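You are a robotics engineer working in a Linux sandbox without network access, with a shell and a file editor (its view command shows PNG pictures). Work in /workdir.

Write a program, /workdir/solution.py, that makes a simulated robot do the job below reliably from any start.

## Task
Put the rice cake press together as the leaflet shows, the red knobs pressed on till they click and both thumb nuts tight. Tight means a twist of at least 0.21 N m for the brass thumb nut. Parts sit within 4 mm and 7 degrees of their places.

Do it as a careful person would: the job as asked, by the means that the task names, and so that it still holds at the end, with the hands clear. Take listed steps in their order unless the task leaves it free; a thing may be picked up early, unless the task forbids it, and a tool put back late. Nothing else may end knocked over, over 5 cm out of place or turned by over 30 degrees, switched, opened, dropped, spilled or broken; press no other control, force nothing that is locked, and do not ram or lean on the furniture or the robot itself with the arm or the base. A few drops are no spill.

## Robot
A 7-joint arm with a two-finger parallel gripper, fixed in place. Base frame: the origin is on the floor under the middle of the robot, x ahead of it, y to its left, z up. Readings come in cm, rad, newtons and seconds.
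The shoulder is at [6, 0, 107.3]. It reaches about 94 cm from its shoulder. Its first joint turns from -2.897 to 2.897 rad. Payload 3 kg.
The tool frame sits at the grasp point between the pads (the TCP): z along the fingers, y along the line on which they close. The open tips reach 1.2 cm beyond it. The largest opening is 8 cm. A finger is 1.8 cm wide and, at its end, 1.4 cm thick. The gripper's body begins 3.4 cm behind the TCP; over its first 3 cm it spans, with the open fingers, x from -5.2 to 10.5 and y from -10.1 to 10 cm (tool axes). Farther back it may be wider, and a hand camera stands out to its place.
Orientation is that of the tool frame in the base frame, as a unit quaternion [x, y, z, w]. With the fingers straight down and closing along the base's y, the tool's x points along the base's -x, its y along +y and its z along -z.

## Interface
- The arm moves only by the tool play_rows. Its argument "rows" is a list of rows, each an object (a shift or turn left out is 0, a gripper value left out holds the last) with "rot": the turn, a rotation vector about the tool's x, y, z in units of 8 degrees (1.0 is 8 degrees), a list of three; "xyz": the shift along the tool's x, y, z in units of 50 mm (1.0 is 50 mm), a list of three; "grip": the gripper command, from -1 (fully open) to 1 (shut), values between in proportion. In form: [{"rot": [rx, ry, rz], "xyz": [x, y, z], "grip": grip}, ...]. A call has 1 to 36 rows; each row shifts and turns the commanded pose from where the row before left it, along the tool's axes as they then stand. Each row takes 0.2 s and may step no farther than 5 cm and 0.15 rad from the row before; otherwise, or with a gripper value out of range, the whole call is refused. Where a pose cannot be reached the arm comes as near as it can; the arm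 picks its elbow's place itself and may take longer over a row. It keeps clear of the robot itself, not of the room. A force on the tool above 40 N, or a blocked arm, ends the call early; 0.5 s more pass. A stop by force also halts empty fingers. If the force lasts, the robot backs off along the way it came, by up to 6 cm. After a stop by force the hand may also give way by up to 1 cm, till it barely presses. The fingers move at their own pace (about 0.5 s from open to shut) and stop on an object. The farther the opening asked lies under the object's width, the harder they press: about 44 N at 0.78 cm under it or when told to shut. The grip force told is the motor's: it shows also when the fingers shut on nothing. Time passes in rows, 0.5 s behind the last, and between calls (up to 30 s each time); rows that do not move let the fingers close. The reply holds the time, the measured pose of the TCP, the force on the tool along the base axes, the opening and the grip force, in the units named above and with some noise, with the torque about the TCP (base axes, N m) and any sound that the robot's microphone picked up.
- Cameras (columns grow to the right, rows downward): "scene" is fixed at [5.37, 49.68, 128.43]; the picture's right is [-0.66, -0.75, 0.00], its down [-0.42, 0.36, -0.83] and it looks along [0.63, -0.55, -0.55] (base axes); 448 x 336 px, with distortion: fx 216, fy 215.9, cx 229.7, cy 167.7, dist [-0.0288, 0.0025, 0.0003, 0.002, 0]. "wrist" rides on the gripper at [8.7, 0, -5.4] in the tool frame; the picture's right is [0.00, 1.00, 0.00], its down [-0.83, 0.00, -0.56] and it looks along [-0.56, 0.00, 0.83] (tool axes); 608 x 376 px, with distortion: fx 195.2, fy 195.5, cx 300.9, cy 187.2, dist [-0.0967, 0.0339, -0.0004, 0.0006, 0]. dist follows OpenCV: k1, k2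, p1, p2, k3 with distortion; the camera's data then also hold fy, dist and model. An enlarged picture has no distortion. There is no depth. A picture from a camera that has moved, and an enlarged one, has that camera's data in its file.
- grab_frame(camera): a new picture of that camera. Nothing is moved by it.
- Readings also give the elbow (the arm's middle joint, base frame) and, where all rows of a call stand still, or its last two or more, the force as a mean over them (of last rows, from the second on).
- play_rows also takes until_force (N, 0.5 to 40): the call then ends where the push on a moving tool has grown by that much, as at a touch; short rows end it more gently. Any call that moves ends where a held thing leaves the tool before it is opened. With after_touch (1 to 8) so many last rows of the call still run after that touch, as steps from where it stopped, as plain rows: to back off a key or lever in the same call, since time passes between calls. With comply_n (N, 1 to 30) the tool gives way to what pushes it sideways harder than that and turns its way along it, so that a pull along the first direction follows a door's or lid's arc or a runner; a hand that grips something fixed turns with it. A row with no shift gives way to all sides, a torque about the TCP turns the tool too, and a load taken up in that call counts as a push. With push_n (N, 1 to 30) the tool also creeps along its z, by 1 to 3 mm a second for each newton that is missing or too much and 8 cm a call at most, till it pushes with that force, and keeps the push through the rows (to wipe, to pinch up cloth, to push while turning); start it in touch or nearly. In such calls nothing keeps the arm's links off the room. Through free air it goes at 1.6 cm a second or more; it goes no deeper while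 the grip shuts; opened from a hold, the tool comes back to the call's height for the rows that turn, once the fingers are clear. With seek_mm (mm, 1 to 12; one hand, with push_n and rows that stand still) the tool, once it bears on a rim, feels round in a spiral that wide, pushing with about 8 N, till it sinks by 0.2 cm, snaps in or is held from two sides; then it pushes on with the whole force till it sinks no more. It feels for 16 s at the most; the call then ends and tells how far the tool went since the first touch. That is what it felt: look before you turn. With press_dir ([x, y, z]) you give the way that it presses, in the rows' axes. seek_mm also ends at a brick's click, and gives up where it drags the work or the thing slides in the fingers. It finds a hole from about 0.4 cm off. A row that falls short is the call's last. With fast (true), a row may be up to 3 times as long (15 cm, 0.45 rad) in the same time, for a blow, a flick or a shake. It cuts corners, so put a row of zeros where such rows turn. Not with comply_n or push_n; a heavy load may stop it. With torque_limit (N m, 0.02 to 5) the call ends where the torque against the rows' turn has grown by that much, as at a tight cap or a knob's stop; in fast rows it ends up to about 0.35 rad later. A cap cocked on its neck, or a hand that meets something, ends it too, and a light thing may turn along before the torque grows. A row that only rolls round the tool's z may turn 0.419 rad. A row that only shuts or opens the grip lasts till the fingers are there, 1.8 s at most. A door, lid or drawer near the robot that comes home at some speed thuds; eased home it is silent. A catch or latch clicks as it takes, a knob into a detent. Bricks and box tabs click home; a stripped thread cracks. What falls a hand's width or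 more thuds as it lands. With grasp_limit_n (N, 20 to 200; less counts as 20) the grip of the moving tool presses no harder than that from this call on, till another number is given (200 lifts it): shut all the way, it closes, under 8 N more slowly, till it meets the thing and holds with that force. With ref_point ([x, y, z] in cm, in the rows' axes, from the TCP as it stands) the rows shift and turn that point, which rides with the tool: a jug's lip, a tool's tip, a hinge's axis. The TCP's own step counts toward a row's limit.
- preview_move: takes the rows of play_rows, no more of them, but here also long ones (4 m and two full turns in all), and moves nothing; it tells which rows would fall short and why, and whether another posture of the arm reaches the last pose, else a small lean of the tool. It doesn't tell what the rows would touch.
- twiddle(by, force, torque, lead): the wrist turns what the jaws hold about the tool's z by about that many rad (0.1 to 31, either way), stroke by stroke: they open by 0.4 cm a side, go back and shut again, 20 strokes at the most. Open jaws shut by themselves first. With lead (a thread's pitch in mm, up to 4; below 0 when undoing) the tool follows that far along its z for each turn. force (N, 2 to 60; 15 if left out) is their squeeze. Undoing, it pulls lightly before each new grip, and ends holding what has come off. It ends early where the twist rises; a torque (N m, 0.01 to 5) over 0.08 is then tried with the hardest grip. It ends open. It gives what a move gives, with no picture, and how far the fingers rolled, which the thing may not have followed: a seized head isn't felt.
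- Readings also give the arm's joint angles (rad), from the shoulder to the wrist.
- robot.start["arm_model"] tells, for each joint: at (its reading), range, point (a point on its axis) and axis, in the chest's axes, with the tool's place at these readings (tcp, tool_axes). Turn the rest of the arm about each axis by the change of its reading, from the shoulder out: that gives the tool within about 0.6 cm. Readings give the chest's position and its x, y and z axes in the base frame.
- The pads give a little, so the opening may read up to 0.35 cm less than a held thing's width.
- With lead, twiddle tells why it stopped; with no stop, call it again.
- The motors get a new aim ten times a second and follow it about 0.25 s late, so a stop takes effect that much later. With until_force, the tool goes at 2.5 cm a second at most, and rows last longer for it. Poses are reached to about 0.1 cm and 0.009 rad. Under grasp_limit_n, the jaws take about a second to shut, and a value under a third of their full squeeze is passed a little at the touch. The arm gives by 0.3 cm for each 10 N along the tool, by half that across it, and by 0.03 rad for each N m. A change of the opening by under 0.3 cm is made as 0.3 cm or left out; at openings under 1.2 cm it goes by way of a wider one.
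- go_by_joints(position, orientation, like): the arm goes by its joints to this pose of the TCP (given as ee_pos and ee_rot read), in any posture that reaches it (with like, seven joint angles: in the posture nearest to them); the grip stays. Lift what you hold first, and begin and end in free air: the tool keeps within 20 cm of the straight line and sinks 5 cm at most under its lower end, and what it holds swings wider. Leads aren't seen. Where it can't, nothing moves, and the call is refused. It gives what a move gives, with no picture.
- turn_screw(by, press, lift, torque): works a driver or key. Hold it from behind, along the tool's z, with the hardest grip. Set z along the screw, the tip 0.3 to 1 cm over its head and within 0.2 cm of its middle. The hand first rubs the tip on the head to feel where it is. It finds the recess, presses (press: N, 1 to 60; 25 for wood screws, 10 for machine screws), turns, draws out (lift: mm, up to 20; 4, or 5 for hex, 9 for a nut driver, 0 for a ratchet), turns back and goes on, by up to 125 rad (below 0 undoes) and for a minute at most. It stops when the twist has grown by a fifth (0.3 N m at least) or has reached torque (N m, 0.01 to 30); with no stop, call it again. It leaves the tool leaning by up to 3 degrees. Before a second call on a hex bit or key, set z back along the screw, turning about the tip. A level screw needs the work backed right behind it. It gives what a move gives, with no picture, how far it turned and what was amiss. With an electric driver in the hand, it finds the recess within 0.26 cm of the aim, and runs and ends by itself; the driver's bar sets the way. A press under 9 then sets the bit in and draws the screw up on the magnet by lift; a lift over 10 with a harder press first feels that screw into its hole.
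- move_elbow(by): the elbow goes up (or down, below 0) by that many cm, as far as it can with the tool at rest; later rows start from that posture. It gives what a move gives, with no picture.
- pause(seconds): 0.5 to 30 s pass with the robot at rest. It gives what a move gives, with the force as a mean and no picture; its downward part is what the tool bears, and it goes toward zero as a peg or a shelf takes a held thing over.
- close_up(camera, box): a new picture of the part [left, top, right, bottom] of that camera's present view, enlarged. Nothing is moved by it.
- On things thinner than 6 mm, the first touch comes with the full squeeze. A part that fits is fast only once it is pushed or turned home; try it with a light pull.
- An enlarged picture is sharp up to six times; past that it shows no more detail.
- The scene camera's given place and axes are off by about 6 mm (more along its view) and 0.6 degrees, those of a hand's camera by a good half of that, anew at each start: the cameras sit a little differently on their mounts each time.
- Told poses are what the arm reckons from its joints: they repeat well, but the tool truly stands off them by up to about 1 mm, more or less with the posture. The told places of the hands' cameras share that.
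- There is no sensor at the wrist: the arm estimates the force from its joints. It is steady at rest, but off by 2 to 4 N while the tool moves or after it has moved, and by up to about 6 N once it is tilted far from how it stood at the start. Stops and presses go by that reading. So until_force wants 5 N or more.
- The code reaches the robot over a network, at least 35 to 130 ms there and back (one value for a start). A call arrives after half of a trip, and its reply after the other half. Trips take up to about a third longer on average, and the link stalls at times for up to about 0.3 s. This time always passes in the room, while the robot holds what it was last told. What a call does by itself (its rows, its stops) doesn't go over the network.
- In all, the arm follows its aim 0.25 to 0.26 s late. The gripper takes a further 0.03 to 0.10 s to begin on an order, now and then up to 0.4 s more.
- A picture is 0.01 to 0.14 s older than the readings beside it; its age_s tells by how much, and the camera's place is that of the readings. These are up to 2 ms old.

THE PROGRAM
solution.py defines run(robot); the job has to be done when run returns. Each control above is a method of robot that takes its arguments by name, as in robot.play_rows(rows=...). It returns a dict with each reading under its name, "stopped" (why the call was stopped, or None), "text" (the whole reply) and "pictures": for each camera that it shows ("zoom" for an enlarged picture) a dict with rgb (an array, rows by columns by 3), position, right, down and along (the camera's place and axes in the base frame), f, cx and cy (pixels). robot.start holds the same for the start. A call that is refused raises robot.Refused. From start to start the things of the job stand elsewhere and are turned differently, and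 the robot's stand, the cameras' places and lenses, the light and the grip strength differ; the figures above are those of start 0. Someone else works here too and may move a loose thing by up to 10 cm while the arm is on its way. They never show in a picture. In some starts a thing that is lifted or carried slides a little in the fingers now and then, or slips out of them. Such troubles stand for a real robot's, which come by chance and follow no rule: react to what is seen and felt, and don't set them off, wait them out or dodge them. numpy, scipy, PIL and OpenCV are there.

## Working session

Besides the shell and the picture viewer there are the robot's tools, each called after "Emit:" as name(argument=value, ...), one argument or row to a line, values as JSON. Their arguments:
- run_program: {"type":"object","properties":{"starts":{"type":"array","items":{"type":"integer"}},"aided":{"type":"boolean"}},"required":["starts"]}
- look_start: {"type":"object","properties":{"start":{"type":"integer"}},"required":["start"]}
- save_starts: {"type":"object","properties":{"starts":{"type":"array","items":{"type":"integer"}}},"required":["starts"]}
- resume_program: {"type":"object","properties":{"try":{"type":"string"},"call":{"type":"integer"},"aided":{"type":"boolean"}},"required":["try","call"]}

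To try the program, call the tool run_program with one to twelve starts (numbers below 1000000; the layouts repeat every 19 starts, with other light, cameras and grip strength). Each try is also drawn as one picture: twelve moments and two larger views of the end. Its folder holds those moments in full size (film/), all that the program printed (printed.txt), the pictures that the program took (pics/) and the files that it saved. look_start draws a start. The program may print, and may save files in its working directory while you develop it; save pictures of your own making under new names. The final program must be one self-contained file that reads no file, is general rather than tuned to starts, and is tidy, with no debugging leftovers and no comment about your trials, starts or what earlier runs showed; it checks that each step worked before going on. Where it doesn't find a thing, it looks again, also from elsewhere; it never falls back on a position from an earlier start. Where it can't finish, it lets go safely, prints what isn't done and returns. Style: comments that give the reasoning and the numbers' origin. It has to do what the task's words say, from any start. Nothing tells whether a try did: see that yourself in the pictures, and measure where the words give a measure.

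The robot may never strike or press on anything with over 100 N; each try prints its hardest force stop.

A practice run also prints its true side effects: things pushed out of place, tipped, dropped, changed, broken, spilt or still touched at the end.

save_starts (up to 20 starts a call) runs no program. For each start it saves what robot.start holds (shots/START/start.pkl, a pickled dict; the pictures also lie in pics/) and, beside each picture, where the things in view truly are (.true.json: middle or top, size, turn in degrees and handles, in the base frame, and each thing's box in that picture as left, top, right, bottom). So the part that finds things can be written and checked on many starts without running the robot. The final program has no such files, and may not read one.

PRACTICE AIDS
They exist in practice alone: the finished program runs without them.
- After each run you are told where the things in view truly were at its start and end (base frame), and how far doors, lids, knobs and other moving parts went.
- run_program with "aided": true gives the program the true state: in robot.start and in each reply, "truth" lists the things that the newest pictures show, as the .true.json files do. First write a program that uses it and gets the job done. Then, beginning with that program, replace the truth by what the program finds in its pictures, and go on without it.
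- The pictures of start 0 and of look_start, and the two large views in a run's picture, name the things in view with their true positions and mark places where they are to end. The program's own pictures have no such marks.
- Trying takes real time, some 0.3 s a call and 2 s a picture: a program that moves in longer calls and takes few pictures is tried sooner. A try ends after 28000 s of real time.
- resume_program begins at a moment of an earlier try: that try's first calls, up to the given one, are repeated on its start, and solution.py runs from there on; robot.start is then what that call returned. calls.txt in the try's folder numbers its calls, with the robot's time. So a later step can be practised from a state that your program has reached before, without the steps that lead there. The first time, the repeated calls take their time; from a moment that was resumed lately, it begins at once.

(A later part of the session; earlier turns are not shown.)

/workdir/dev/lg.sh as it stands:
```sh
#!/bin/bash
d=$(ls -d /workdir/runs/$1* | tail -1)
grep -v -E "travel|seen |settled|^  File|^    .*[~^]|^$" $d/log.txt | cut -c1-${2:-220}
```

Emit:
run_program(
  starts=[21,24,25,30,33,36,41,46],
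)

```text
start 21: the program ran to its end; ended at 1471 s after 759 calls; force stops 1, the hardest at 43 N; side effects: pr plate was dropped, not set down; pr bar was dropped, not set down; pr top was dropped, not set down; picture: runs/058_start21/film.png
truly, at the start (base frame, cm): press base middle [47.1, 35.8, 81.1], turned -42.0 degrees; green mould plate middle [38.9, 30.4, 73.5], turned -45.0 degrees; yellow press bar middle [27.3, 31.0, 73.6], turned -43.0 degrees; wooden top bar middle [28.1, 19.8, 73.6], turned -44.0 degrees; steel mould ring middle [9.3, 55.5, 74.2], turned -131.0 degrees; white tamper middle [52.9, 6.2, 76.7], turned 179.0 degrees; steel mould ring middle [20.4, 60.4, 74.2], turned 68.0 degrees; white tamper middle [73.7, 8.3, 76.7], turned -84.0 degrees; steel mould ring middle [25.3, 50.6, 74.2], turned 23.0 degrees; white tamper middle [57.1, 12.1, 76.7], turned 145.0 degrees; steel mould ring middle [15.8, 66.2, 74.2], turned -45.0 degrees; white tamper middle [58.5, -1.7, 76.7], turned -65.0 degrees; guide tube middle [33.0, 70.2, 79.4], turned -67.0 degrees; guide tube middle [35.4, 64.7, 79.4], turned -67.0 degrees; red knob middle [46.5, 9.1, 73.9], turned -71.0 degrees; red knob middle [69.9, 18.3, 73.9], turned -154.0 degrees
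truly, at the end (base frame, cm): press base middle [47.1, 35.8, 81.1], turned -42.0 degrees; green mould plate middle [47.0, 35.9, 74.8], turned -42.0 degrees; yellow press bar middle [46.9, 35.9, 79.9], turned -43.0 degrees; wooden top bar middle [47.0, 35.9, 86.4], turned -42.0 degrees; brass thumb nut middle [5.4, 48.1, 73.8], turned -93.0 degrees; brass thumb nut middle [33.1, 56.8, 73.8], turned 9.0 degrees; leaflet middle [67.2, 52.3, 86.3], turned -37.0 degrees; peg board middle [34.2, 67.4, 75.0], turned -67.0 degrees
Looking again, since the plate slipped out.
Looking again, since the plate slipped out.
Looking again, since the ring has moved.
Looking again, since the press bar slipped out.
Looking again, since the press bar slipped out.
Looking again, since the top bar slipped out.
Looking again, since the top bar slipped out.

start 24: the program ran to its end; ended at 1859 s after 915 calls; force stops 0; side effects: none; picture: runs/058_start24/film.png
truly, at the start (base frame, cm): press base middle [53.8, -32.8, 81.1], turned -135.0 degrees; green mould plate middle [46.0, -25.9, 73.5], turned -136.0 degrees; yellow press bar middle [38.8, -22.4, 73.6], turned -134.0 degrees; wooden top bar middle [37.5, -14.1, 73.6], turned -129.0 degrees; steel mould ring middle [74.6, 11.0, 74.2], turned 80.0 degrees; white tamper middle [16.3, -31.2, 76.7], turned 90.0 degrees; steel mould ring middle [60.0, -8.1, 74.2], turned -62.0 degrees; white tamper middle [4.1, -39.6, 76.7], turned -119.0 degrees; steel mould ring middle [91.5, -10.2, 74.2], turned 21.0 degrees; white tamper middle [14.4, -42.5, 76.7], turned -107.0 degrees; steel mould ring middle [72.5, 0.3, 74.2], turned -129.0 degrees; white tamper middle [27.4, -41.5, 76.7], turned -26.0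 degrees; guide tube middle [77.1, -13.0, 79.4], turned -120.0 degrees; guide tube middle [74.1, -18.2, 79.4], turned -120.0 degrees; red knob middle [43.1, -52.5, 73.9], turned -94.0 degrees; red knob middle [24.0, -60.9, 73.9], turned -152.0 degrees
truly, at the end (base frame, cm): press base middle [53.8, -32.8, 81.1], turned -135.0 degrees; green mould plate middle [53.7, -32.8, 74.8], turned -135.0 degrees; yellow press bar middle [53.9, -32.8, 79.9], turned -135.0 degrees; wooden top bar middle [53.8, -32.7, 86.4], turned -135.0 degrees; steel mould ring middle [46.5, -40.0, 75.5], turned -139.0 degrees; guide tube middle [43.0, -43.5, 80.6], turned -159.0 degrees; brass thumb nut middle [82.6, 1.5, 73.8], turned 18.0 degrees; brass thumb nut middle [68.4, -32.7, 73.8], turned 7.0 degrees; leaflet middle [68.4, -53.3, 86.3], turned -139.0 degrees; peg board middle [75.6, -15.6, 75.0], turned -120.0 degrees
Looking again, since the plate slipped out.
Looking again, since the plate slipped out.
Looking again, since the press bar slipped out.
Looking again, since the nut is not where it was.
Looking again, since the nut is not where it was.
Looking again, since the nut is not where it was.
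Looking again, since the fingers did not close on the nut.
Looking again, since the nut has rolled away.
Looking again, since the press bar slipped out.
Looking again, since the top bar slipped out.
Looking again, since the top bar slipped out.

start 25: the program ran to its end; ended at 736 s after 309 calls; force stops 0; side effects: none; picture: runs/058_start25/film.png
truly, at the start (base frame, cm): press base middle [50.9, 48.1, 81.1], turned -49.0 degrees; green mould plate middle [44.7, 38.5, 73.5], turned -45.0 degrees; yellow press bar middle [41.5, 31.5, 73.6], turned -42.0 degrees; wooden top bar middle [35.3, 29.4, 73.6], turned -47.0 degrees; steel mould ring middle [11.8, 57.6, 74.2], turned 66.0 degrees; white tamper middle [54.8, 12.8, 76.7], turned -50.0 degrees; steel mould ring middle [18.6, 44.0, 74.2], turned 179.0 degrees; white tamper middle [70.5, 5.3, 76.7], turned 43.0 degrees; steel mould ring middle [31.3, 64.9, 74.2], turned -27.0 degrees; white tamper middle [59.3, 5.2, 76.7], turned -65.0 degrees; steel mould ring middle [24.2, 59.6, 74.2], turned 23.0 degrees; white tamper middle [70.5, 27.0, 76.7], turned 135.0 degrees; guide tube middle [34.7, 76.7, 79.4], turned -36.0 degrees; guide tube middle [39.5, 73.1, 79.4], turned -36.0 degrees; red knob middle [64.7, 47.1, 73.9], turned -108.0 degrees; red knob middle [65.4, 23.1, 73.9], turned -110.0 degrees
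truly, at the end (base frame, cm): press base middle [50.9, 48.1, 81.1], turned -49.0 degrees; green mould plate middle [14.6, 74.0, 73.5], turned 45.0 degrees; yellow press bar middle [41.5, 31.5, 73.6], turned -42.0 degrees; wooden top bar middle [35.3, 29.4, 73.6], turned -47.0 degrees; steel mould ring middle [11.8, 57.6, 74.2], turned 66.0 degrees; white tamper middle [54.8, 12.8, 76.7], turned -50.0 degrees; steel mould ring middle [18.6, 44.0, 74.2], turned 179.0 degrees; white tamper middle [70.5, 5.3, 76.7], turned 43.0 degrees; steel mould ring middle [31.3, 64.9, 74.2], turned -27.0 degrees; white tamper middle [59.3, 5.2, 76.7], turned -65.0 degrees; steel mould ring middle [24.2, 59.6, 74.2], turned 23.0 degrees; white tamper middle [70.5, 27.0, 76.7], turned 135.0 degrees; guide tube middle [34.7, 76.7, 79.4], turned -36.0 degrees; guide tube middle [39.5, 73.1, 79.4], turned -36.0 degrees; red knob middle [69.0, 42.4, 73.9], turned -109.0 degrees; red knob middle [65.4, 23.1, 73.9], turned -110.0 degrees
Looking again, since the knob has moved.
Looking again, since the plate slipped out.
Looking again, since the plate slipped out.
Looking again, since the fingers met something on the way to the plate.
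Looking again, since the fingers met something on the way to the plate.
Looking again, since the fingers met something on the way to the plate.
Looking again, since the fingers met something on the way to the plate.
Looking again, since the fingers met something on the way to the plate.
Looking again, since the fingers met something on the way to the plate.
Looking again, since the fingers met something on the way to the plate.
Giving up, since the fingers met something on the way to the plate. Not done: plate, ring, ring, ring, ring, tamper, tamper, tamper, tamper, tube, tube, press bar, knob, knob, knob, knob, top bar, nut, nut.

start 30: the program ran to its end; ended at 1310 s after 726 calls; force stops 0; side effects: pr top was dropped, not set down; pr bar was dropped, not set down; picture: runs/058_start30/film.png
truly, at the start (base frame, cm): press base middle [51.2, 59.8, 81.1], turned -39.0 degrees; green mould plate middle [45.5, 46.1, 73.5], turned 143.0 degrees; yellow press bar middle [36.6, 41.9, 73.6], turned -45.0 degrees; wooden top bar middle [33.3, 38.2, 73.6], turned -45.0 degrees; steel mould ring middle [5.1, 64.6, 74.2], turned -8.0 degrees; white tamper middle [60.2, 30.7, 76.7], turned -43.0 degrees; steel mould ring middle [28.4, 83.8, 74.2], turned 89.0 degrees; white tamper middle [52.6, 18.3, 76.7], turned -140.0 degrees; steel mould ring middle [21.2, 61.1, 74.2], turned -158.0 degrees; white tamper middle [75.3, 25.1, 76.7], turned 41.0 degrees; steel mould ring middle [14.0, 76.8, 74.2], turned -37.0 degrees; white tamper middle [60.2, 15.3, 76.7], turned 117.0 degrees; guide tube middle [24.9, 74.4, 79.4], turned -67.0 degrees; guide tube middle [27.2, 68.9, 79.4], turned -67.0 degrees; red knob middle [65.4, 40.9, 73.9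], turned -69.0 degrees; red knob middle [69.8, 28.8, 73.9], turned 2.0 degrees
truly, at the end (base frame, cm): press base middle [51.2, 59.8, 81.1], turned -39.0 degrees; green mould plate middle [51.2, 59.8, 74.8], turned 141.0 degrees; yellow press bar middle [51.2, 59.8, 79.9], turned -39.0 degrees; wooden top bar middle [51.2, 59.9, 86.4], turned -39.0 degrees; brass thumb nut middle [33.3, 78.5, 73.8], turned 125.0 degrees; brass thumb nut middle [17.0, 53.8, 73.8], turned 100.0 degrees; leaflet middle [65.9, 76.7, 86.3], turned -42.0 degrees; peg board middle [26.1, 71.8, 75.0], turned -66.0 degrees
Looking again, since the plate slipped out.
Looking again, since the plate slipped out.
Looking again, since the press bar slipped out.
Looking again, since the press bar slipped out.
Looking again, since the top bar slipped out.
Looking again, since the top bar slipped out.

start 33: the program ran to its end; ended at 788 s after 320 calls; force stops 0; side effects: none; picture: runs/058_start33/film.png
truly, at the start (base frame, cm): press base middle [60.9, 29.7, 81.1], turned -43.0 degrees; green mould plate middle [52.8, 24.1, 73.5], turned -46.0 degrees; yellow press bar middle [51.7, 14.1, 73.6], turned -50.0 degrees; wooden top bar middle [33.7, 21.1, 73.6], turned -46.0 degrees; steel mould ring middle [43.0, 68.3, 74.2], turned -30.0 degrees; white tamper middle [66.4, -2.5, 76.7], turned 51.0 degrees; steel mould ring middle [30.5, 44.8, 74.2], turned -124.0 degrees; white tamper middle [87.1, 4.2, 76.7], turned 140.0 degrees; steel mould ring middle [36.6, 39.9, 74.2], turned -42.0 degrees; white tamper middle [87.8, 13.2, 76.7], turned -110.0 degrees; steel mould ring middle [13.9, 48.0, 74.2], turned 99.0 degrees; white tamper middle [79.3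, 8.0, 76.7], turned 119.0 degrees; guide tube middle [40.9, 54.6, 79.4], turned -42.0 degrees; guide tube middle [45.4, 50.6, 79.4], turned -42.0 degrees; red knob middle [82.4, 18.2, 73.9], turned 68.0 degrees; red knob middle [57.9, -2.1, 73.9], turned 175.0 degrees
truly, at the end (base frame, cm): press base middle [60.9, 29.7, 81.1], turned -43.0 degrees; green mould plate middle [29.0, 71.1, 73.5], turned 44.0 degrees; wooden top bar middle [33.7, 21.1, 73.6], turned -46.0 degrees; steel mould ring middle [43.0, 68.3, 74.2], turned -30.0 degrees; white tamper middle [87.1, 4.2, 76.7], turned 140.0 degrees; white tamper middle [87.8, 13.2, 76.7], turned -110.0 degrees; steel mould ring middle [13.9, 48.0, 74.2], turned 99.0 degrees; white tamper middle [79.3, 8.0, 76.7], turned 119.0 degrees; guide tube middle [40.9, 54.6, 79.4], turned -42.0 degrees; guide tube middle [45.4, 50.6, 79.4], turned -42.0 degrees; red knob middle [82.4, 18.2, 73.9], turned 68.0 degrees; brass thumb nut middle [24.4, 40.3, 73.8], turned -91.0 degrees; brass thumb nut middle [51.5, 55.0, 73.8], turned -46.0 degrees; red tape gun middle [12.4, 67.5, 75.9], turned 58.0 degrees; peg board middle [43.2, 52.6, 75.0], turned -42.0 degrees; brown carton right top flap middle [0.9, 88.6, 73.4], turned to -0.0 degrees (shut 90.0, open 0.0)
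truly, parts that move: brown carton right top flap turns from 90 (shut) to 0 (open) degrees: -0 at the start, -0 to -0 on the way, -0 at the end
Looking again, since the plate slipped out.
Looking again, since the fingers met something on the way to the plate.
Looking again, since the fingers met something on the way to the plate.
Looking again, since the fingers met something on the way to the plate.
Looking again, since the fingers met something on the way to the plate.
Looking again, since the fingers met something on the way to the plate.
Looking again, since the fingers met something on the way to the plate.
Looking again, since the fingers met something on the way to the plate.
Looking again, since the fingers met something on the way to the plate.
Looking again, since the fingers met something on the way to the plate.
Giving up, since the fingers met something on the way to the plate. Not done: plate, ring, ring, ring, ring, tamper, tamper, tamper, tamper, tube, tube, press bar, knob, knob, knob, knob, top bar, nut, nut.

start 36: the program ran to its end; ended at 440 s after 202 calls; force stops 1, the hardest at 40 N; side effects: none; picture: runs/058_start36/film.png
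truly, at the start (base frame, cm): press base middle [73.2, 5.0, 81.1], turned -93.0 degrees; green mould plate middle [60.2, 6.8, 73.5], turned -95.0 degrees; yellow press bar middle [51.7, 4.6, 73.6], turned -87.0 degrees; wooden top bar middle [44.0, 4.8, 73.6], turned -89.0 degrees; steel mould ring middle [54.9, 44.9, 74.2], turned -86.0 degrees; white tamper middle [58.6, -22.1, 76.7], turned 100.0 degrees; steel mould ring middle [50.8, 27.4, 74.2], turned -146.0 degrees; white tamper middle [68.5, -24.8, 76.7], turned -141.0 degrees; steel mould ring middle [86.7, 32.7, 74.2], turned -52.0 degrees; white tamper middle [53.1, -29.1, 76.7], turned -58.0 degrees; steel mould ring middle [64.2, 29.1, 74.2], turned -166.0 degrees; white tamper middle [81.8, -24.8, 76.7], turned 68.0 degrees; guide tube middle [74.3, 37.9, 79.4], turned -102.0 degrees; guide tube middle [73.1, 32.1, 79.4], turned -102.0 degrees; red knob middle [67.3, -16.9, 73.9], turned 147.0 degrees; red knob middle [41.7, -15.8, 73.9], turned -128.0 degrees
truly, at the end (base frame, cm): press base middle [73.2, 5.0, 81.1], turned -93.0 degrees; green mould plate middle [64.5, 7.7, 73.5], turned -90.0 degrees; yellow press bar middle [51.7, 4.6, 73.6], turned -87.0 degrees; wooden top bar middle [44.0, 4.8, 73.6], turned -89.0 degrees; steel mould ring middle [54.9, 44.9, 74.2], turned -86.0 degrees; steel mould ring middle [50.8, 27.4, 74.2], turned -146.0 degrees; steel mould ring middle [86.7, 32.7, 74.2], turned -52.0 degrees; white tamper middle [53.1, -29.1, 76.7], turned -58.0 degrees; steel mould ring middle [64.2, 29.1, 74.2], turned -166.0 degrees; guide tube middle [74.3, 37.9, 79.4], turned -102.0 degrees; guide tube middle [73.1, 32.1, 79.4], turned -102.0 degrees; red knob middle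 [41.7, -15.8, 73.9], turned -128.0 degrees; brass thumb nut middle [47.9, 37.7, 73.8], turned 169.0 degrees; brass thumb nut middle [70.0, 45.0, 73.8], turned -127.0 degrees; leaflet middle [92.7, 3.9, 86.3], turned -93.0 degrees; peg board middle [73.7, 35.0, 75.0], turned -102.0 degrees
Looking again, since the plate slipped out.
Looking again, since the fingers met something on the way to the plate.
Looking again, since a move was stopped: stopped in row 19: the force on the tool passed its limit at 40 N (the readings are from after the stop); the commanded pose is now the measured one.
Looking again, since the fingers met something on the way to the plate.
Looking again, since the fingers met something on the way to the plate.
Looking again, since the fingers met something on the way to the plate.
Looking again, since the fingers met something on the way to the plate.
Looking again, since the fingers met something on the way to the plate.
Looking again, since the fingers met something on the way to the plate.
Looking again, since the fingers met something on the way to the plate.
Giving up, since the fingers met something on the way to the plate. Not done: plate, ring, ring, ring, ring, tamper, tamper, tamper, tamper, tube, tube, press bar, knob, knob, knob, knob, top bar, nut, nut.

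start 41: the program ran to its end; ended at 973 s after 429 calls; force stops 0; side effects: pr plate is still touched; picture: runs/058_start41/film.png
truly, at the start (base frame, cm): press base middle [70.6, 8.0, 81.1], turned -93.0 degrees; green mould plate middle [60.4, 3.0, 73.5], turned -89.0 degrees; yellow press bar middle [52.7, 9.4, 73.6], turned -94.0 degrees; wooden top bar middle [44.5, 6.9, 73.6], turned -88.0 degrees; steel mould ring middle [49.7, 32.4, 74.2], turned 19.0 degrees; white tamper middle [45.4, -14.9, 76.7], turned -135.0 degrees; steel mould ring middle [67.9, 48.9, 74.2], turned -85.0 degrees; white tamper middle [59.3, -33.1, 76.7], turned -10.0 degrees; steel mould ring middle [44.5, 48.3, 74.2], turned 48.0 degrees; white tamper middle [74.5, -28.0, 76.7], turned 173.0 degrees; steel mould ring middle [58.0, 51.9, 74.2], turned -58.0 degrees; white tamper middle [52.0, -32.4, 76.7], turned -159.0 degrees; guide tube middle [63.8, 40.7, 79.4], turned -97.0 degrees; guide tube middle [63.0, 34.8, 79.4], turned -97.0 degrees; red knob middle [79.1, 6.8, 73.9], turned 51.0 degrees; red knob middle [61.2, -17.7, 73.9], turned -168.0 degrees
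truly, at the end (base frame, cm): press base middle [70.6, 8.0, 81.1], turned -93.0 degrees; green mould plate middle [60.2, -0.7, 74.5], turned 91.0 degrees; yellow press bar middle [52.7, 9.4, 73.6], turned -94.0 degrees; wooden top bar middle [44.5, 6.9, 73.6], turned -88.0 degrees; steel mould ring middle [49.7, 32.4, 74.2], turned 19.0 degrees; white tamper middle [45.4, -14.9, 76.7], turned -135.0 degrees; steel mould ring middle [67.9, 48.9, 74.2], turned -85.0 degrees; white tamper middle [59.3, -33.1, 76.7], turned -10.0 degrees; steel mould ring middle [44.5, 48.3, 74.2], turned 48.0 degrees; white tamper middle [74.5, -28.0, 76.7], turned 173.0 degrees; steel mould ring middle [58.0, 51.9, 74.2], turned -58.0 degrees; white tamper middle [52.0, -32.4, 76.7], turned -159.0 degrees; guide tube middle [63.4, 40.8, 79.4], turned -100.0 degrees; guide tube middle [53.4, 41.1, 78.2], turned -82.0 degrees; red knob middle [61.3, -17.2, 73.9], turned -169.0 degrees; red knob middle [69.8, -19.4, 73.9], turned 154.0 degrees
Looking again, since the plate slipped out.
Looking again, since the plate has moved.
Looking again, since the plate slipped out.
FAILED OverflowError('cannot convert float infinity to integer')

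start 46: the program ran to its end; ended at 1434 s after 788 calls; force stops 0; side effects: pr bar was dropped, not set down; pr top was dropped, not set down; pr plate was dropped, not set down; picture: runs/058_start46/film.png
truly, at the start (base frame, cm): press base middle [67.9, 31.4, 81.1], turned -45.0 degrees; green mould plate middle [41.6, 42.8, 73.5], turned 134.0 degrees; yellow press bar middle [37.5, 35.0, 73.6], turned -42.0 degrees; wooden top bar middle [32.1, 31.7, 73.6], turned -44.0 degrees; steel mould ring middle [11.8, 69.6, 74.2], turned -167.0 degrees; white tamper middle [52.9, 20.7, 76.7], turned -37.0 degrees; steel mould ring middle [18.9, 64.3, 74.2], turned 179.0 degrees; white tamper middle [66.4, 15.8, 76.7], turned -29.0 degrees; steel mould ring middle [25.6, 56.6, 74.2], turned -132.0 degrees; white tamper middle [58.4, 7.8, 76.7], turned -66.0 degrees; steel mould ring middle [33.0, 76.3, 74.2], turned 163.0 degrees; white tamper middle [74.1, 12.6, 76.7], turned 30.0 degrees; guide tube middle [27.6, 69.9, 79.4], turned -51.0 degrees; guide tube middle [31.3, 65.2, 79.4], turned -51.0 degrees; red knob middle [74.8, 39.3, 73.9], turned 88.0 degrees; red knob middle [79.1, 41.8, 73.9], turned 15.0 degrees
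truly, at the end (base frame, cm): press base middle [67.9, 31.4, 81.1], turned -45.0 degrees; green mould plate middle [67.9, 31.4, 74.8], turned 135.0 degrees; yellow press bar middle [67.9, 31.4, 79.9], turned -45.0 degrees; wooden top bar middle [67.9, 31.5, 86.4], turned -45.0 degrees; steel mould ring middle [70.3, 29.0, 75.5], turned 129.0 degrees; white tamper middle [60.8, 38.7, 78.0], turned 145.0 degrees; steel mould ring middle [65.5, 33.7, 75.5], turned 133.0 degrees; white tamper middle [70.3, 29.0, 78.0], turned -15.0 degrees; steel mould ring middle [60.8, 38.7, 75.5], turned -159.0 degrees; white tamper middle [65.5, 33.7, 78.0], turned -52.0 degrees; steel mould ring middle [75.2, 24.2, 75.5], turned 86.0 degrees; white tamper middle [75.2, 24.2, 78.0], turned -61.0 degrees; guide tube middle [78.6, 20.6, 80.5], turned -116.0 degrees; guide tube middle [57.2, 42.3, 80.5], turned -80.0 degrees; red knob middle [70.3, 29.0, 81.5], turned 68.0 degrees; red knob middle [75.2, 24.2, 81.5], turned -61.0 degrees
Looking again, since the plate slipped out.
Looking again, since the plate slipped out.
Looking again, since the tamper has moved.
Looking again, since the press bar slipped out.
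Looking again, since the press bar slipped out.
Looking again, since the top bar slipped out.
Looking again, since the top bar slipped out.
```

```bash
cd /workdir; for s in 25 33 36; do echo == $s; dev/lg.sh 058_start$s 170 | grep -v -E "travel|settled|seen |slab |hold " | awk '/SABOTAGE/{p=1} p' | head -34; done
```

```text
== 25
  56   118 SABOTAGE plate [47.78 36.6  92.93] roll 2 on base [ 6.7  -9.81 19.93]
  59   121 TROUBLE the plate slipped out [47.74 36.62 94.91] 0.0 
  70   134 suspects plate [(array([50., 36.]), 132, 0.54), (array([46., 40.]), 132, 0.42), (array([37., 50.]), 132, 0.13)]
  78   161 inspect plate [49.8 36.1 73.5] 0.0 -> [48.75 36.96 73.51] lean 0 0.88
  80   180 located plate [48.75 36.97 73.  ] -48.09 1.0
  80   180 grasp plate 91 0 49.2
  82   186 last look [ 0.   -0.04 -0.01] 0.92
  85   190 gripped plate 5.94 36.2
  89   194 measured post [60.88 36.68 73.  ] [ 0.11 -0.02] 0.9 from [-7.1 -7.1 12. ]
  91   197 measured post [40.82 59.5  73.  ] [ 0.14 -0.02] 0.92 from [-7.1 -7.  12. ]
  91   197 posts apart 30.387
  91   197 aim plate 84 0
  93   201    !  [48.27, 49.92, 93.61] [-1.1, 0.1, 1.1] 7.94 {'heard': 'thud'}
  93   201 SABOTAGE plate [48.27 49.92 93.61] roll 3 on base [-3.08 -0.73 20.61]
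  96   204 TROUBLE the plate slipped out [48.22 49.95 95.57] 0.0 
 107   219 suspects plate [(array([48., 50.]), 132, 0.6), (array([43., 55.]), 132, 0.31), (array([56., 40.]), 132, 0.22), (array([37., 62.]), 132, 0.08)]
 115   244 inspect plate [47.7 50.1 73.5] 0.0 -> [47.63 49.98 74.79] lean 0 0.93
 115   244 CLEAR plate None None
 117   269    ! stopped in row 13: the force on the tool changed by as much as was ask [47.67, 50.49, 76.55] [-0.4, -1.2, 2.1] 0.0 {}
 118   274 DRAG plate [-1.55 -5.8   0.  ] [-1.51 -5.55  0.04] 0
 128   291 inspect plate [46.5 45.9 74.8] 0.0 -> [47.61 49.76 74.8 ] lean 0 0.91
 128   291 CLEAR plate None None
 130   316    ! stopped in row 14: the force on the tool changed by as much as was ask [47.9, 49.77, 76.53] [-0.3, -2.1, 1.3] 0.0 {}
 131   318 DRAG plate [-1.93 -0.52  0.  ] [-1.78 -0.44  0.03] 0
 140   332 inspect plate [46.3 49.4 74.8] 0.0 -> [46.44 49.64 74.82] lean 0 0.91
 140   332 CLEAR plate plate [46.44 49.64 74.32]
 148   356 inspect plate [46.4 49.6 74.8] 0.0 -> [46.44 49.65 74.81] lean 0 0.92
 148   356 grasp plate 78 0 56.4
 150   372 last look [ 0.   -0.04  0.  ] 0.83
 152   375 gripped plate 5.94 35.8
 156   383    ! stopped in row 6: the force on the tool changed by as much as was aske [39.99, 44.26, 75.28] [0.0, -0.9, 2.2] 5.94 {}
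 156   383 aside plate [39.95 44.24 73.  ] 0.88 tilt 0 0 lean 0 q [ 0.83  0.61  0.07  2.15 -0.09  0.38 -1.37]
 166   394 inspect plate [40.  44.2 73.5] 0.0 -> [39.92 44.24 74.37] lean 3 0.9
 166   394 CLEAR plate plate [39.9  44.26 73.87]
== 33
  32    69 SABOTAGE plate [49.1  27.04 92.58] roll 4 on base [-6.65 -9.88 19.58]
  35    73 TROUBLE the plate slipped out [49.13 26.98 94.55] 0.0 
  46    91 suspects plate [(array([51., 24.]), 141, 0.49), (array([46., 27.]), 141, 0.47)]
  54   118 inspect plate [50.8 23.5 73.5] 0.0 -> [48.35 25.63 74.79] lean 4 0.95
  54   118 CLEAR plate None None
  56   143    ! stopped in row 14: the force on the tool changed by as much as was ask [47.57, 26.68, 76.59] [0.1, -0.9, 0.1] 0.0 {}
  57   148 DRAG plate [-5.2  3.   0. ] [-5.19  3.01 -1.47] 0
  60   154 UNWIND [ 1.51 -0.45 -0.92  2.69 -0.71  0.88 -1.03]
  62   158 UNWOUND [ 0.57 -0.18  0.01  2.14 -0.    1.18 -1.61] [ 47.87  27.41 112.03] 92.51729946388079
  68   165 inspect plate [44.7 27.7 74.8] 0.0 -> [46.03 27.38 74.86] lean 5 0.93
  68   165 CLEAR plate None None
  70   186    ! stopped in row 13: the force on the tool changed by as much as was ask [45.52, 29.06, 76.73] [0.2, -0.3, 0.2] 0.0 {}
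  71   191 DRAG plate [ 4.24 -4.24  0.  ] [ 4.26 -4.21 -0.6 ] 0
  80   204 inspect plate [49.  24.4 74.9] 0.0 -> [50.08 23.93 74.21] lean 12 0.97
  80   204 CLEAR plate plate [50.02 23.85 73.72]
  88   228 inspect plate [50.1 23.9 74.2] 0.0 -> [50.09 23.95 74.25] lean 12 0.92
  88   228 grasp plate -64 -1 46.8
  90   248 last look [0.   0.02 0.  ] 0.66
  96   256 gripped plate 5.96 27.9
 100   268    ! stopped in row 9: the force on the tool changed by as much as was aske [29.19, 71.03, 75.12] [0.9, 0.1, 0.2] 5.96 {}
 100   268 aside plate [29.17 70.99 73.  ] 0.65 tilt 0 0 lean 0 q [ 1.31  1.07 -0.09  1.23  0.12  0.84  0.41]
 110   282 inspect plate [29.2 71.  73.5] 0.0 -> [29.17 71.02 73.56] lean 0 0.94
 112   298 located plate [29.18 71.05 73.  ] 44.4 1.0
 112   298 grasp plate -28 0 67.0
 114   304 last look [ 0.   -0.01  0.02] 0.81
 115   306    ! stopped in row 5: the force on the tool changed by as much as was aske [29.24, 71.12, 75.13] [1.5, 0.4, 0.4] 6.76 {}
 115   306 TROUBLE the fingers met something on the way to the plate [29.24 71.12 75.13] 6.76 
 135   346 inspect ring [36.6 39.9 74.2] 0.0 -> [37.78 37.05 75.45] lean 90 0.82
 143   362 inspect tamper [37.4 36.9 76.7] 0.0 -> [37.36 36.63 76.25] lean 4 0.28
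 143   362 CLEAR ring ring [37.93 35.86 75.45]
 151   382 inspect ring [37.8 37.1 75.4] 0.0 -> [37.78 37.05 75.44] lean 90 0.9
 151   382 grasp ring 48 -35 50.8
 153   390 last look [ 0.   -0.04 -0.  ] 0.71
 155   395 gripped ring 4.76 28.2
== 36
  32    65 SABOTAGE plate [61.01  8.65 87.94] roll 3 on base [ -3.05 -12.3   14.94]
  35    69 TROUBLE the plate slipped out [61.01  8.6  90.  ] 0.0 
  46    83 suspects plate [(array([64.,  7.]), 90, 0.58), (array([64., 12.]), 90, 0.4), (array([64., 23.]), 90, 0.15), (array([64., -9.]), 90, 0.18)]
  54   106 inspect plate [64.4  7.1 73.5] 0.0 -> [64.49  7.66 73.56] lean 0 0.94
  56   128 located plate [64.51  7.63 73.  ] -90.24 1.0
  56   128 grasp plate 82 0 51.7
  58   133 last look [0.   0.   0.06] 0.91
  60   135    ! stopped in row 4: the force on the tool changed by as much as was aske [64.54, 7.58, 75.58] [0.3, 0.8, 0.8] 6.27 {}
  60   135 TROUBLE the fingers met something on the way to the plate [64.54  7.58 75.58] 6.27 
  74   165 located plate [64.48  7.64 73.  ] -90.26 1.0
  74   165 grasp plate -98 0 51.6
  75   170    ! stopped in row 19: the force on the tool passed its limit at 40 N (the [64.55, 7.56, 75.62] [1.9, 0.2, 1.2] 6.27 {}
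  75   170 TROUBLE a move was stopped: stopped in row 19: the force on the tool passed its limit at 40 N (the readings are from after the stop); the commanded pose is now
  89   202 located plate [64.5   7.62 73.  ] -90.26 1.0
  89   202 grasp plate 82 0 51.6
  91   207 last look [ 0.   -0.    0.03] 0.9
  93   210    ! stopped in row 3: the force on the tool changed by as much as was aske [64.51, 7.66, 75.6] [-0.2, 2.4, 1.9] 6.23 {}
  93   210 TROUBLE the fingers met something on the way to the plate [64.51  7.66 75.6 ] 6.23 
 107   242 located plate [64.49  7.63 73.  ] -90.25 1.0
 107   242 grasp plate 82 0 51.6
 109   247 last look [0.   0.   0.03] 0.93
 110   248    ! stopped in row 3: the force on the tool changed by as much as was aske [64.57, 7.6, 75.59] [1.4, 0.2, 1.8] 6.23 {}
 110   248 TROUBLE the fingers met something on the way to the plate [64.57  7.6  75.59] 6.23 
 124   277 located plate [64.48  7.61 73.  ] -90.25 1.0
 124   277 grasp plate 82 0 51.6
 126   282 last look [ 0.   -0.01  0.04] 0.94
 129   285    ! stopped in row 3: the force on the tool changed by as much as was aske [64.54, 7.58, 75.6] [0.6, -0.4, 0.7] 6.19 {}
 129   285 TROUBLE the fingers met something on the way to the plate [64.54  7.58 75.6 ] 6.19 
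 143   315 located plate [64.49  7.62 73.  ] -90.25 1.0
 143   315 grasp plate 82 0 51.6
 145   320 last look [ 0.   -0.01  0.01] 0.93
 147   322    ! stopped in row 2: the force on the tool changed by as much as was aske [64.51, 7.6, 75.62] [1.0, 0.7, -0.1] 6.31 {}
 147   322 TROUBLE the fingers met something on the way to the plate [64.51  7.6  75.62] 6.31 
 161   355 located plate [64.52  7.63 73.  ] -90.22 1.0
```

```bash
cd /workdir; dev/lg.sh 058_start41 150 | grep -v -E "travel|settled|seen |slab |hold " | awk '/SABOTAGE/{p=1} p' | cut -c1-150 | head -48; tail -22 runs/058_start41/log.txt | cut -c1-160
```

```text
  50   100 SABOTAGE plate [61.87 31.07 96.5 ] roll 2 on base [-22.72  -9.75  23.5 ]
  53   103 TROUBLE the plate slipped out [61.9  31.05 98.6 ] 0.0 
  64   117 suspects plate [(array([62., 31.]), 84, 0.56), (array([61., 27.]), 84, 0.43)]
  72   143 inspect plate [61.7 31.3 73.5] 0.0 -> [61.55 30.95 74.54] lean 4 0.92
  72   143 CLEAR plate tube [62.97 34.8  74.2 ]
  74   160 located tube [63.05 34.77 74.2 ] 0.0 0.76
  74   160 grasp tube 77 0 58.1
  76   163 last look [0.09 0.02 0.  ] 0.94
  79   168 gripped tube 1.48 41.0
  84   175 aside tube [53.3  41.07 73.  ] 0.0 tilt 0 0 lean 0 q [ 0.57  0.6   0.15  1.91 -0.14  0.65 -1.3 ]
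  86   178 CLEAR plate plate [61.59 30.97 74.05]
  94   187 inspect plate [61.6 30.9 74.5] 0.0 -> [61.57 30.94 74.57] lean 5 0.96
  94   187 grasp plate 56 3 54.4
  96   206 last look [0.   0.06 0.  ] 0.84
  98   209 gripped plate 5.95 41.2
 102   218    ! stopped in row 5: the force on the tool changed by as much as was aske [60.18, -0.74, 75.48] [-1.5, -0.3, 0.9] 5.95 {}
 102   218 aside plate [60.13 -0.8  73.  ] 1.04 tilt 0 0 lean 0 q [ 0.01  0.58 -0.02  2.2   0.02  0.36 -1.62]
 112   230 inspect plate [60.1 -0.8 73.5] 0.0 -> [60.2  -0.83 74.48] lean 4 0.91
 112   230 CLEAR plate plate [60.2  -0.86 73.98]
 120   252 inspect plate [60.2 -0.8 74.5] 0.0 -> [60.21 -0.83 74.5 ] lean 4 0.91
 120   252 grasp plate 92 -4 46.7
 122   267 last look [0.   0.04 0.  ] 0.82
 126   272 gripped plate 5.95 41.1
 130   278    ! stopped in row 5: the force on the tool changed by as much as was aske [60.14, -0.84, 75.33] [0.7, -0.8, -0.9] 5.95 {}
 130   278 aside plate [60.13 -0.8  73.  ] 0.99 tilt 0 -1 lean 0 q [ 0.06  0.58 -0.06  2.21  0.07  0.34 -1.65]
 140   289 inspect plate [60.1 -0.8 73.5] 0.0 -> [60.18 -0.89 74.51] lean 4 0.92
 140   289 CLEAR plate plate [60.18 -0.92 74.01]
 148   310 inspect plate [60.2 -0.9 74.5] 0.0 -> [60.17 -0.88 74.51] lean 4 0.91
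 148   310 grasp plate 92 -4 46.7
 150   328 last look [0.   0.04 0.  ] 0.87
 153   333 gripped plate 5.95 41.0
 157   338    ! stopped in row 5: the force on the tool changed by as much as was aske [60.09, -0.84, 75.39] [0.1, -0.6, 1.0] 5.95 {}
 157   338 aside plate [60.13 -0.8  73.  ] 1.01 tilt 0 0 lean 0 q [ 0.13  0.58 -0.12  2.2   0.17  0.36 -1.72]
 167   349 inspect plate [60.1 -0.8 73.5] 0.0 -> [60.14 -0.94 74.49] lean 4 0.91
 167   349 CLEAR plate plate [60.14 -0.97 73.99]
 175   372 inspect plate [60.1 -0.9 74.5] 0.0 -> [60.14 -0.93 74.5 ] lean 4 0.9
 175   372 grasp plate 92 -4 46.7
 177   385 last look [0.   0.05 0.  ] 0.81
 181   390 gripped plate 5.95 40.8
 185   395    ! stopped in row 5: the force on the tool changed by as much as was aske [60.1, -0.79, 75.41] [0.6, -0.1, 2.6] 5.95 {}
 185   395 aside plate [60.13 -0.8  73.  ] 1.01 tilt 0 -1 lean 0 q [ 0.22  0.59 -0.2   2.2   0.27  0.37 -1.79]
 195   406 inspect plate [60.1 -0.8 73.5] 0.0 -> [60.14 -0.86 74.51] lean 4 0.91
 195   406 CLEAR plate plate [60.14 -0.89 74.01]
 203   426 inspect plate [60.1 -0.9 74.5] 0.0 -> [60.12 -0.88 74.52] lean 4 0.9
 203   426 grasp plate 92 -4 46.7
 205   439 last look [ 0.   -0.01  0.  ] 0.85
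 208   443 gripped plate 5.93 41.2
 212   449    ! stopped in row 6: the force on the tool changed by as much as was aske [60.12, -0.85, 75.39] [1.2, 0.3, 0.5] 5.95 {}
    return action()
  File "solution.py", line 2478, in <lambda>
    thing = self.insist(lambda: self.fit_part(kind, x))
                                ~~~~~~~~~~~~~^^^^^^^^^
  File "solution.py", line 2466, in fit_part
    self.tidy()
    ~~~~~~~~~^^
  File "solution.py", line 2168, in tidy
    self.clear(fallen)
    ~~~~~~~~~~^^^^^^^^
  File "solution.py", line 2158, in clear
    self.move_aside(thing)
    ~~~~~~~~~~~~~~~^^^^^^^
  File "solution.py", line 2117, in move_aside
    self.hands.set_aside(self.room_for(thing.kind))
    ~~~~~~~~~~~~~~~~~~~~^^^^^^^^^^^^^^^^^^^^^^^^^^^
  File "solution.py", line 2032, in set_aside
    log("aside", kind, spot.place, round(arm.pose.place[2] - tool.place[2], 2), "tilt", round(tool.tilt), round(arm.pose.tilt), "lean", round(lean), "q", np.arr
                                                                                                                                        ~~~~~^^^^^^
OverflowError: cannot convert float infinity to integer

 429   972 real 1483 cpu 371
```

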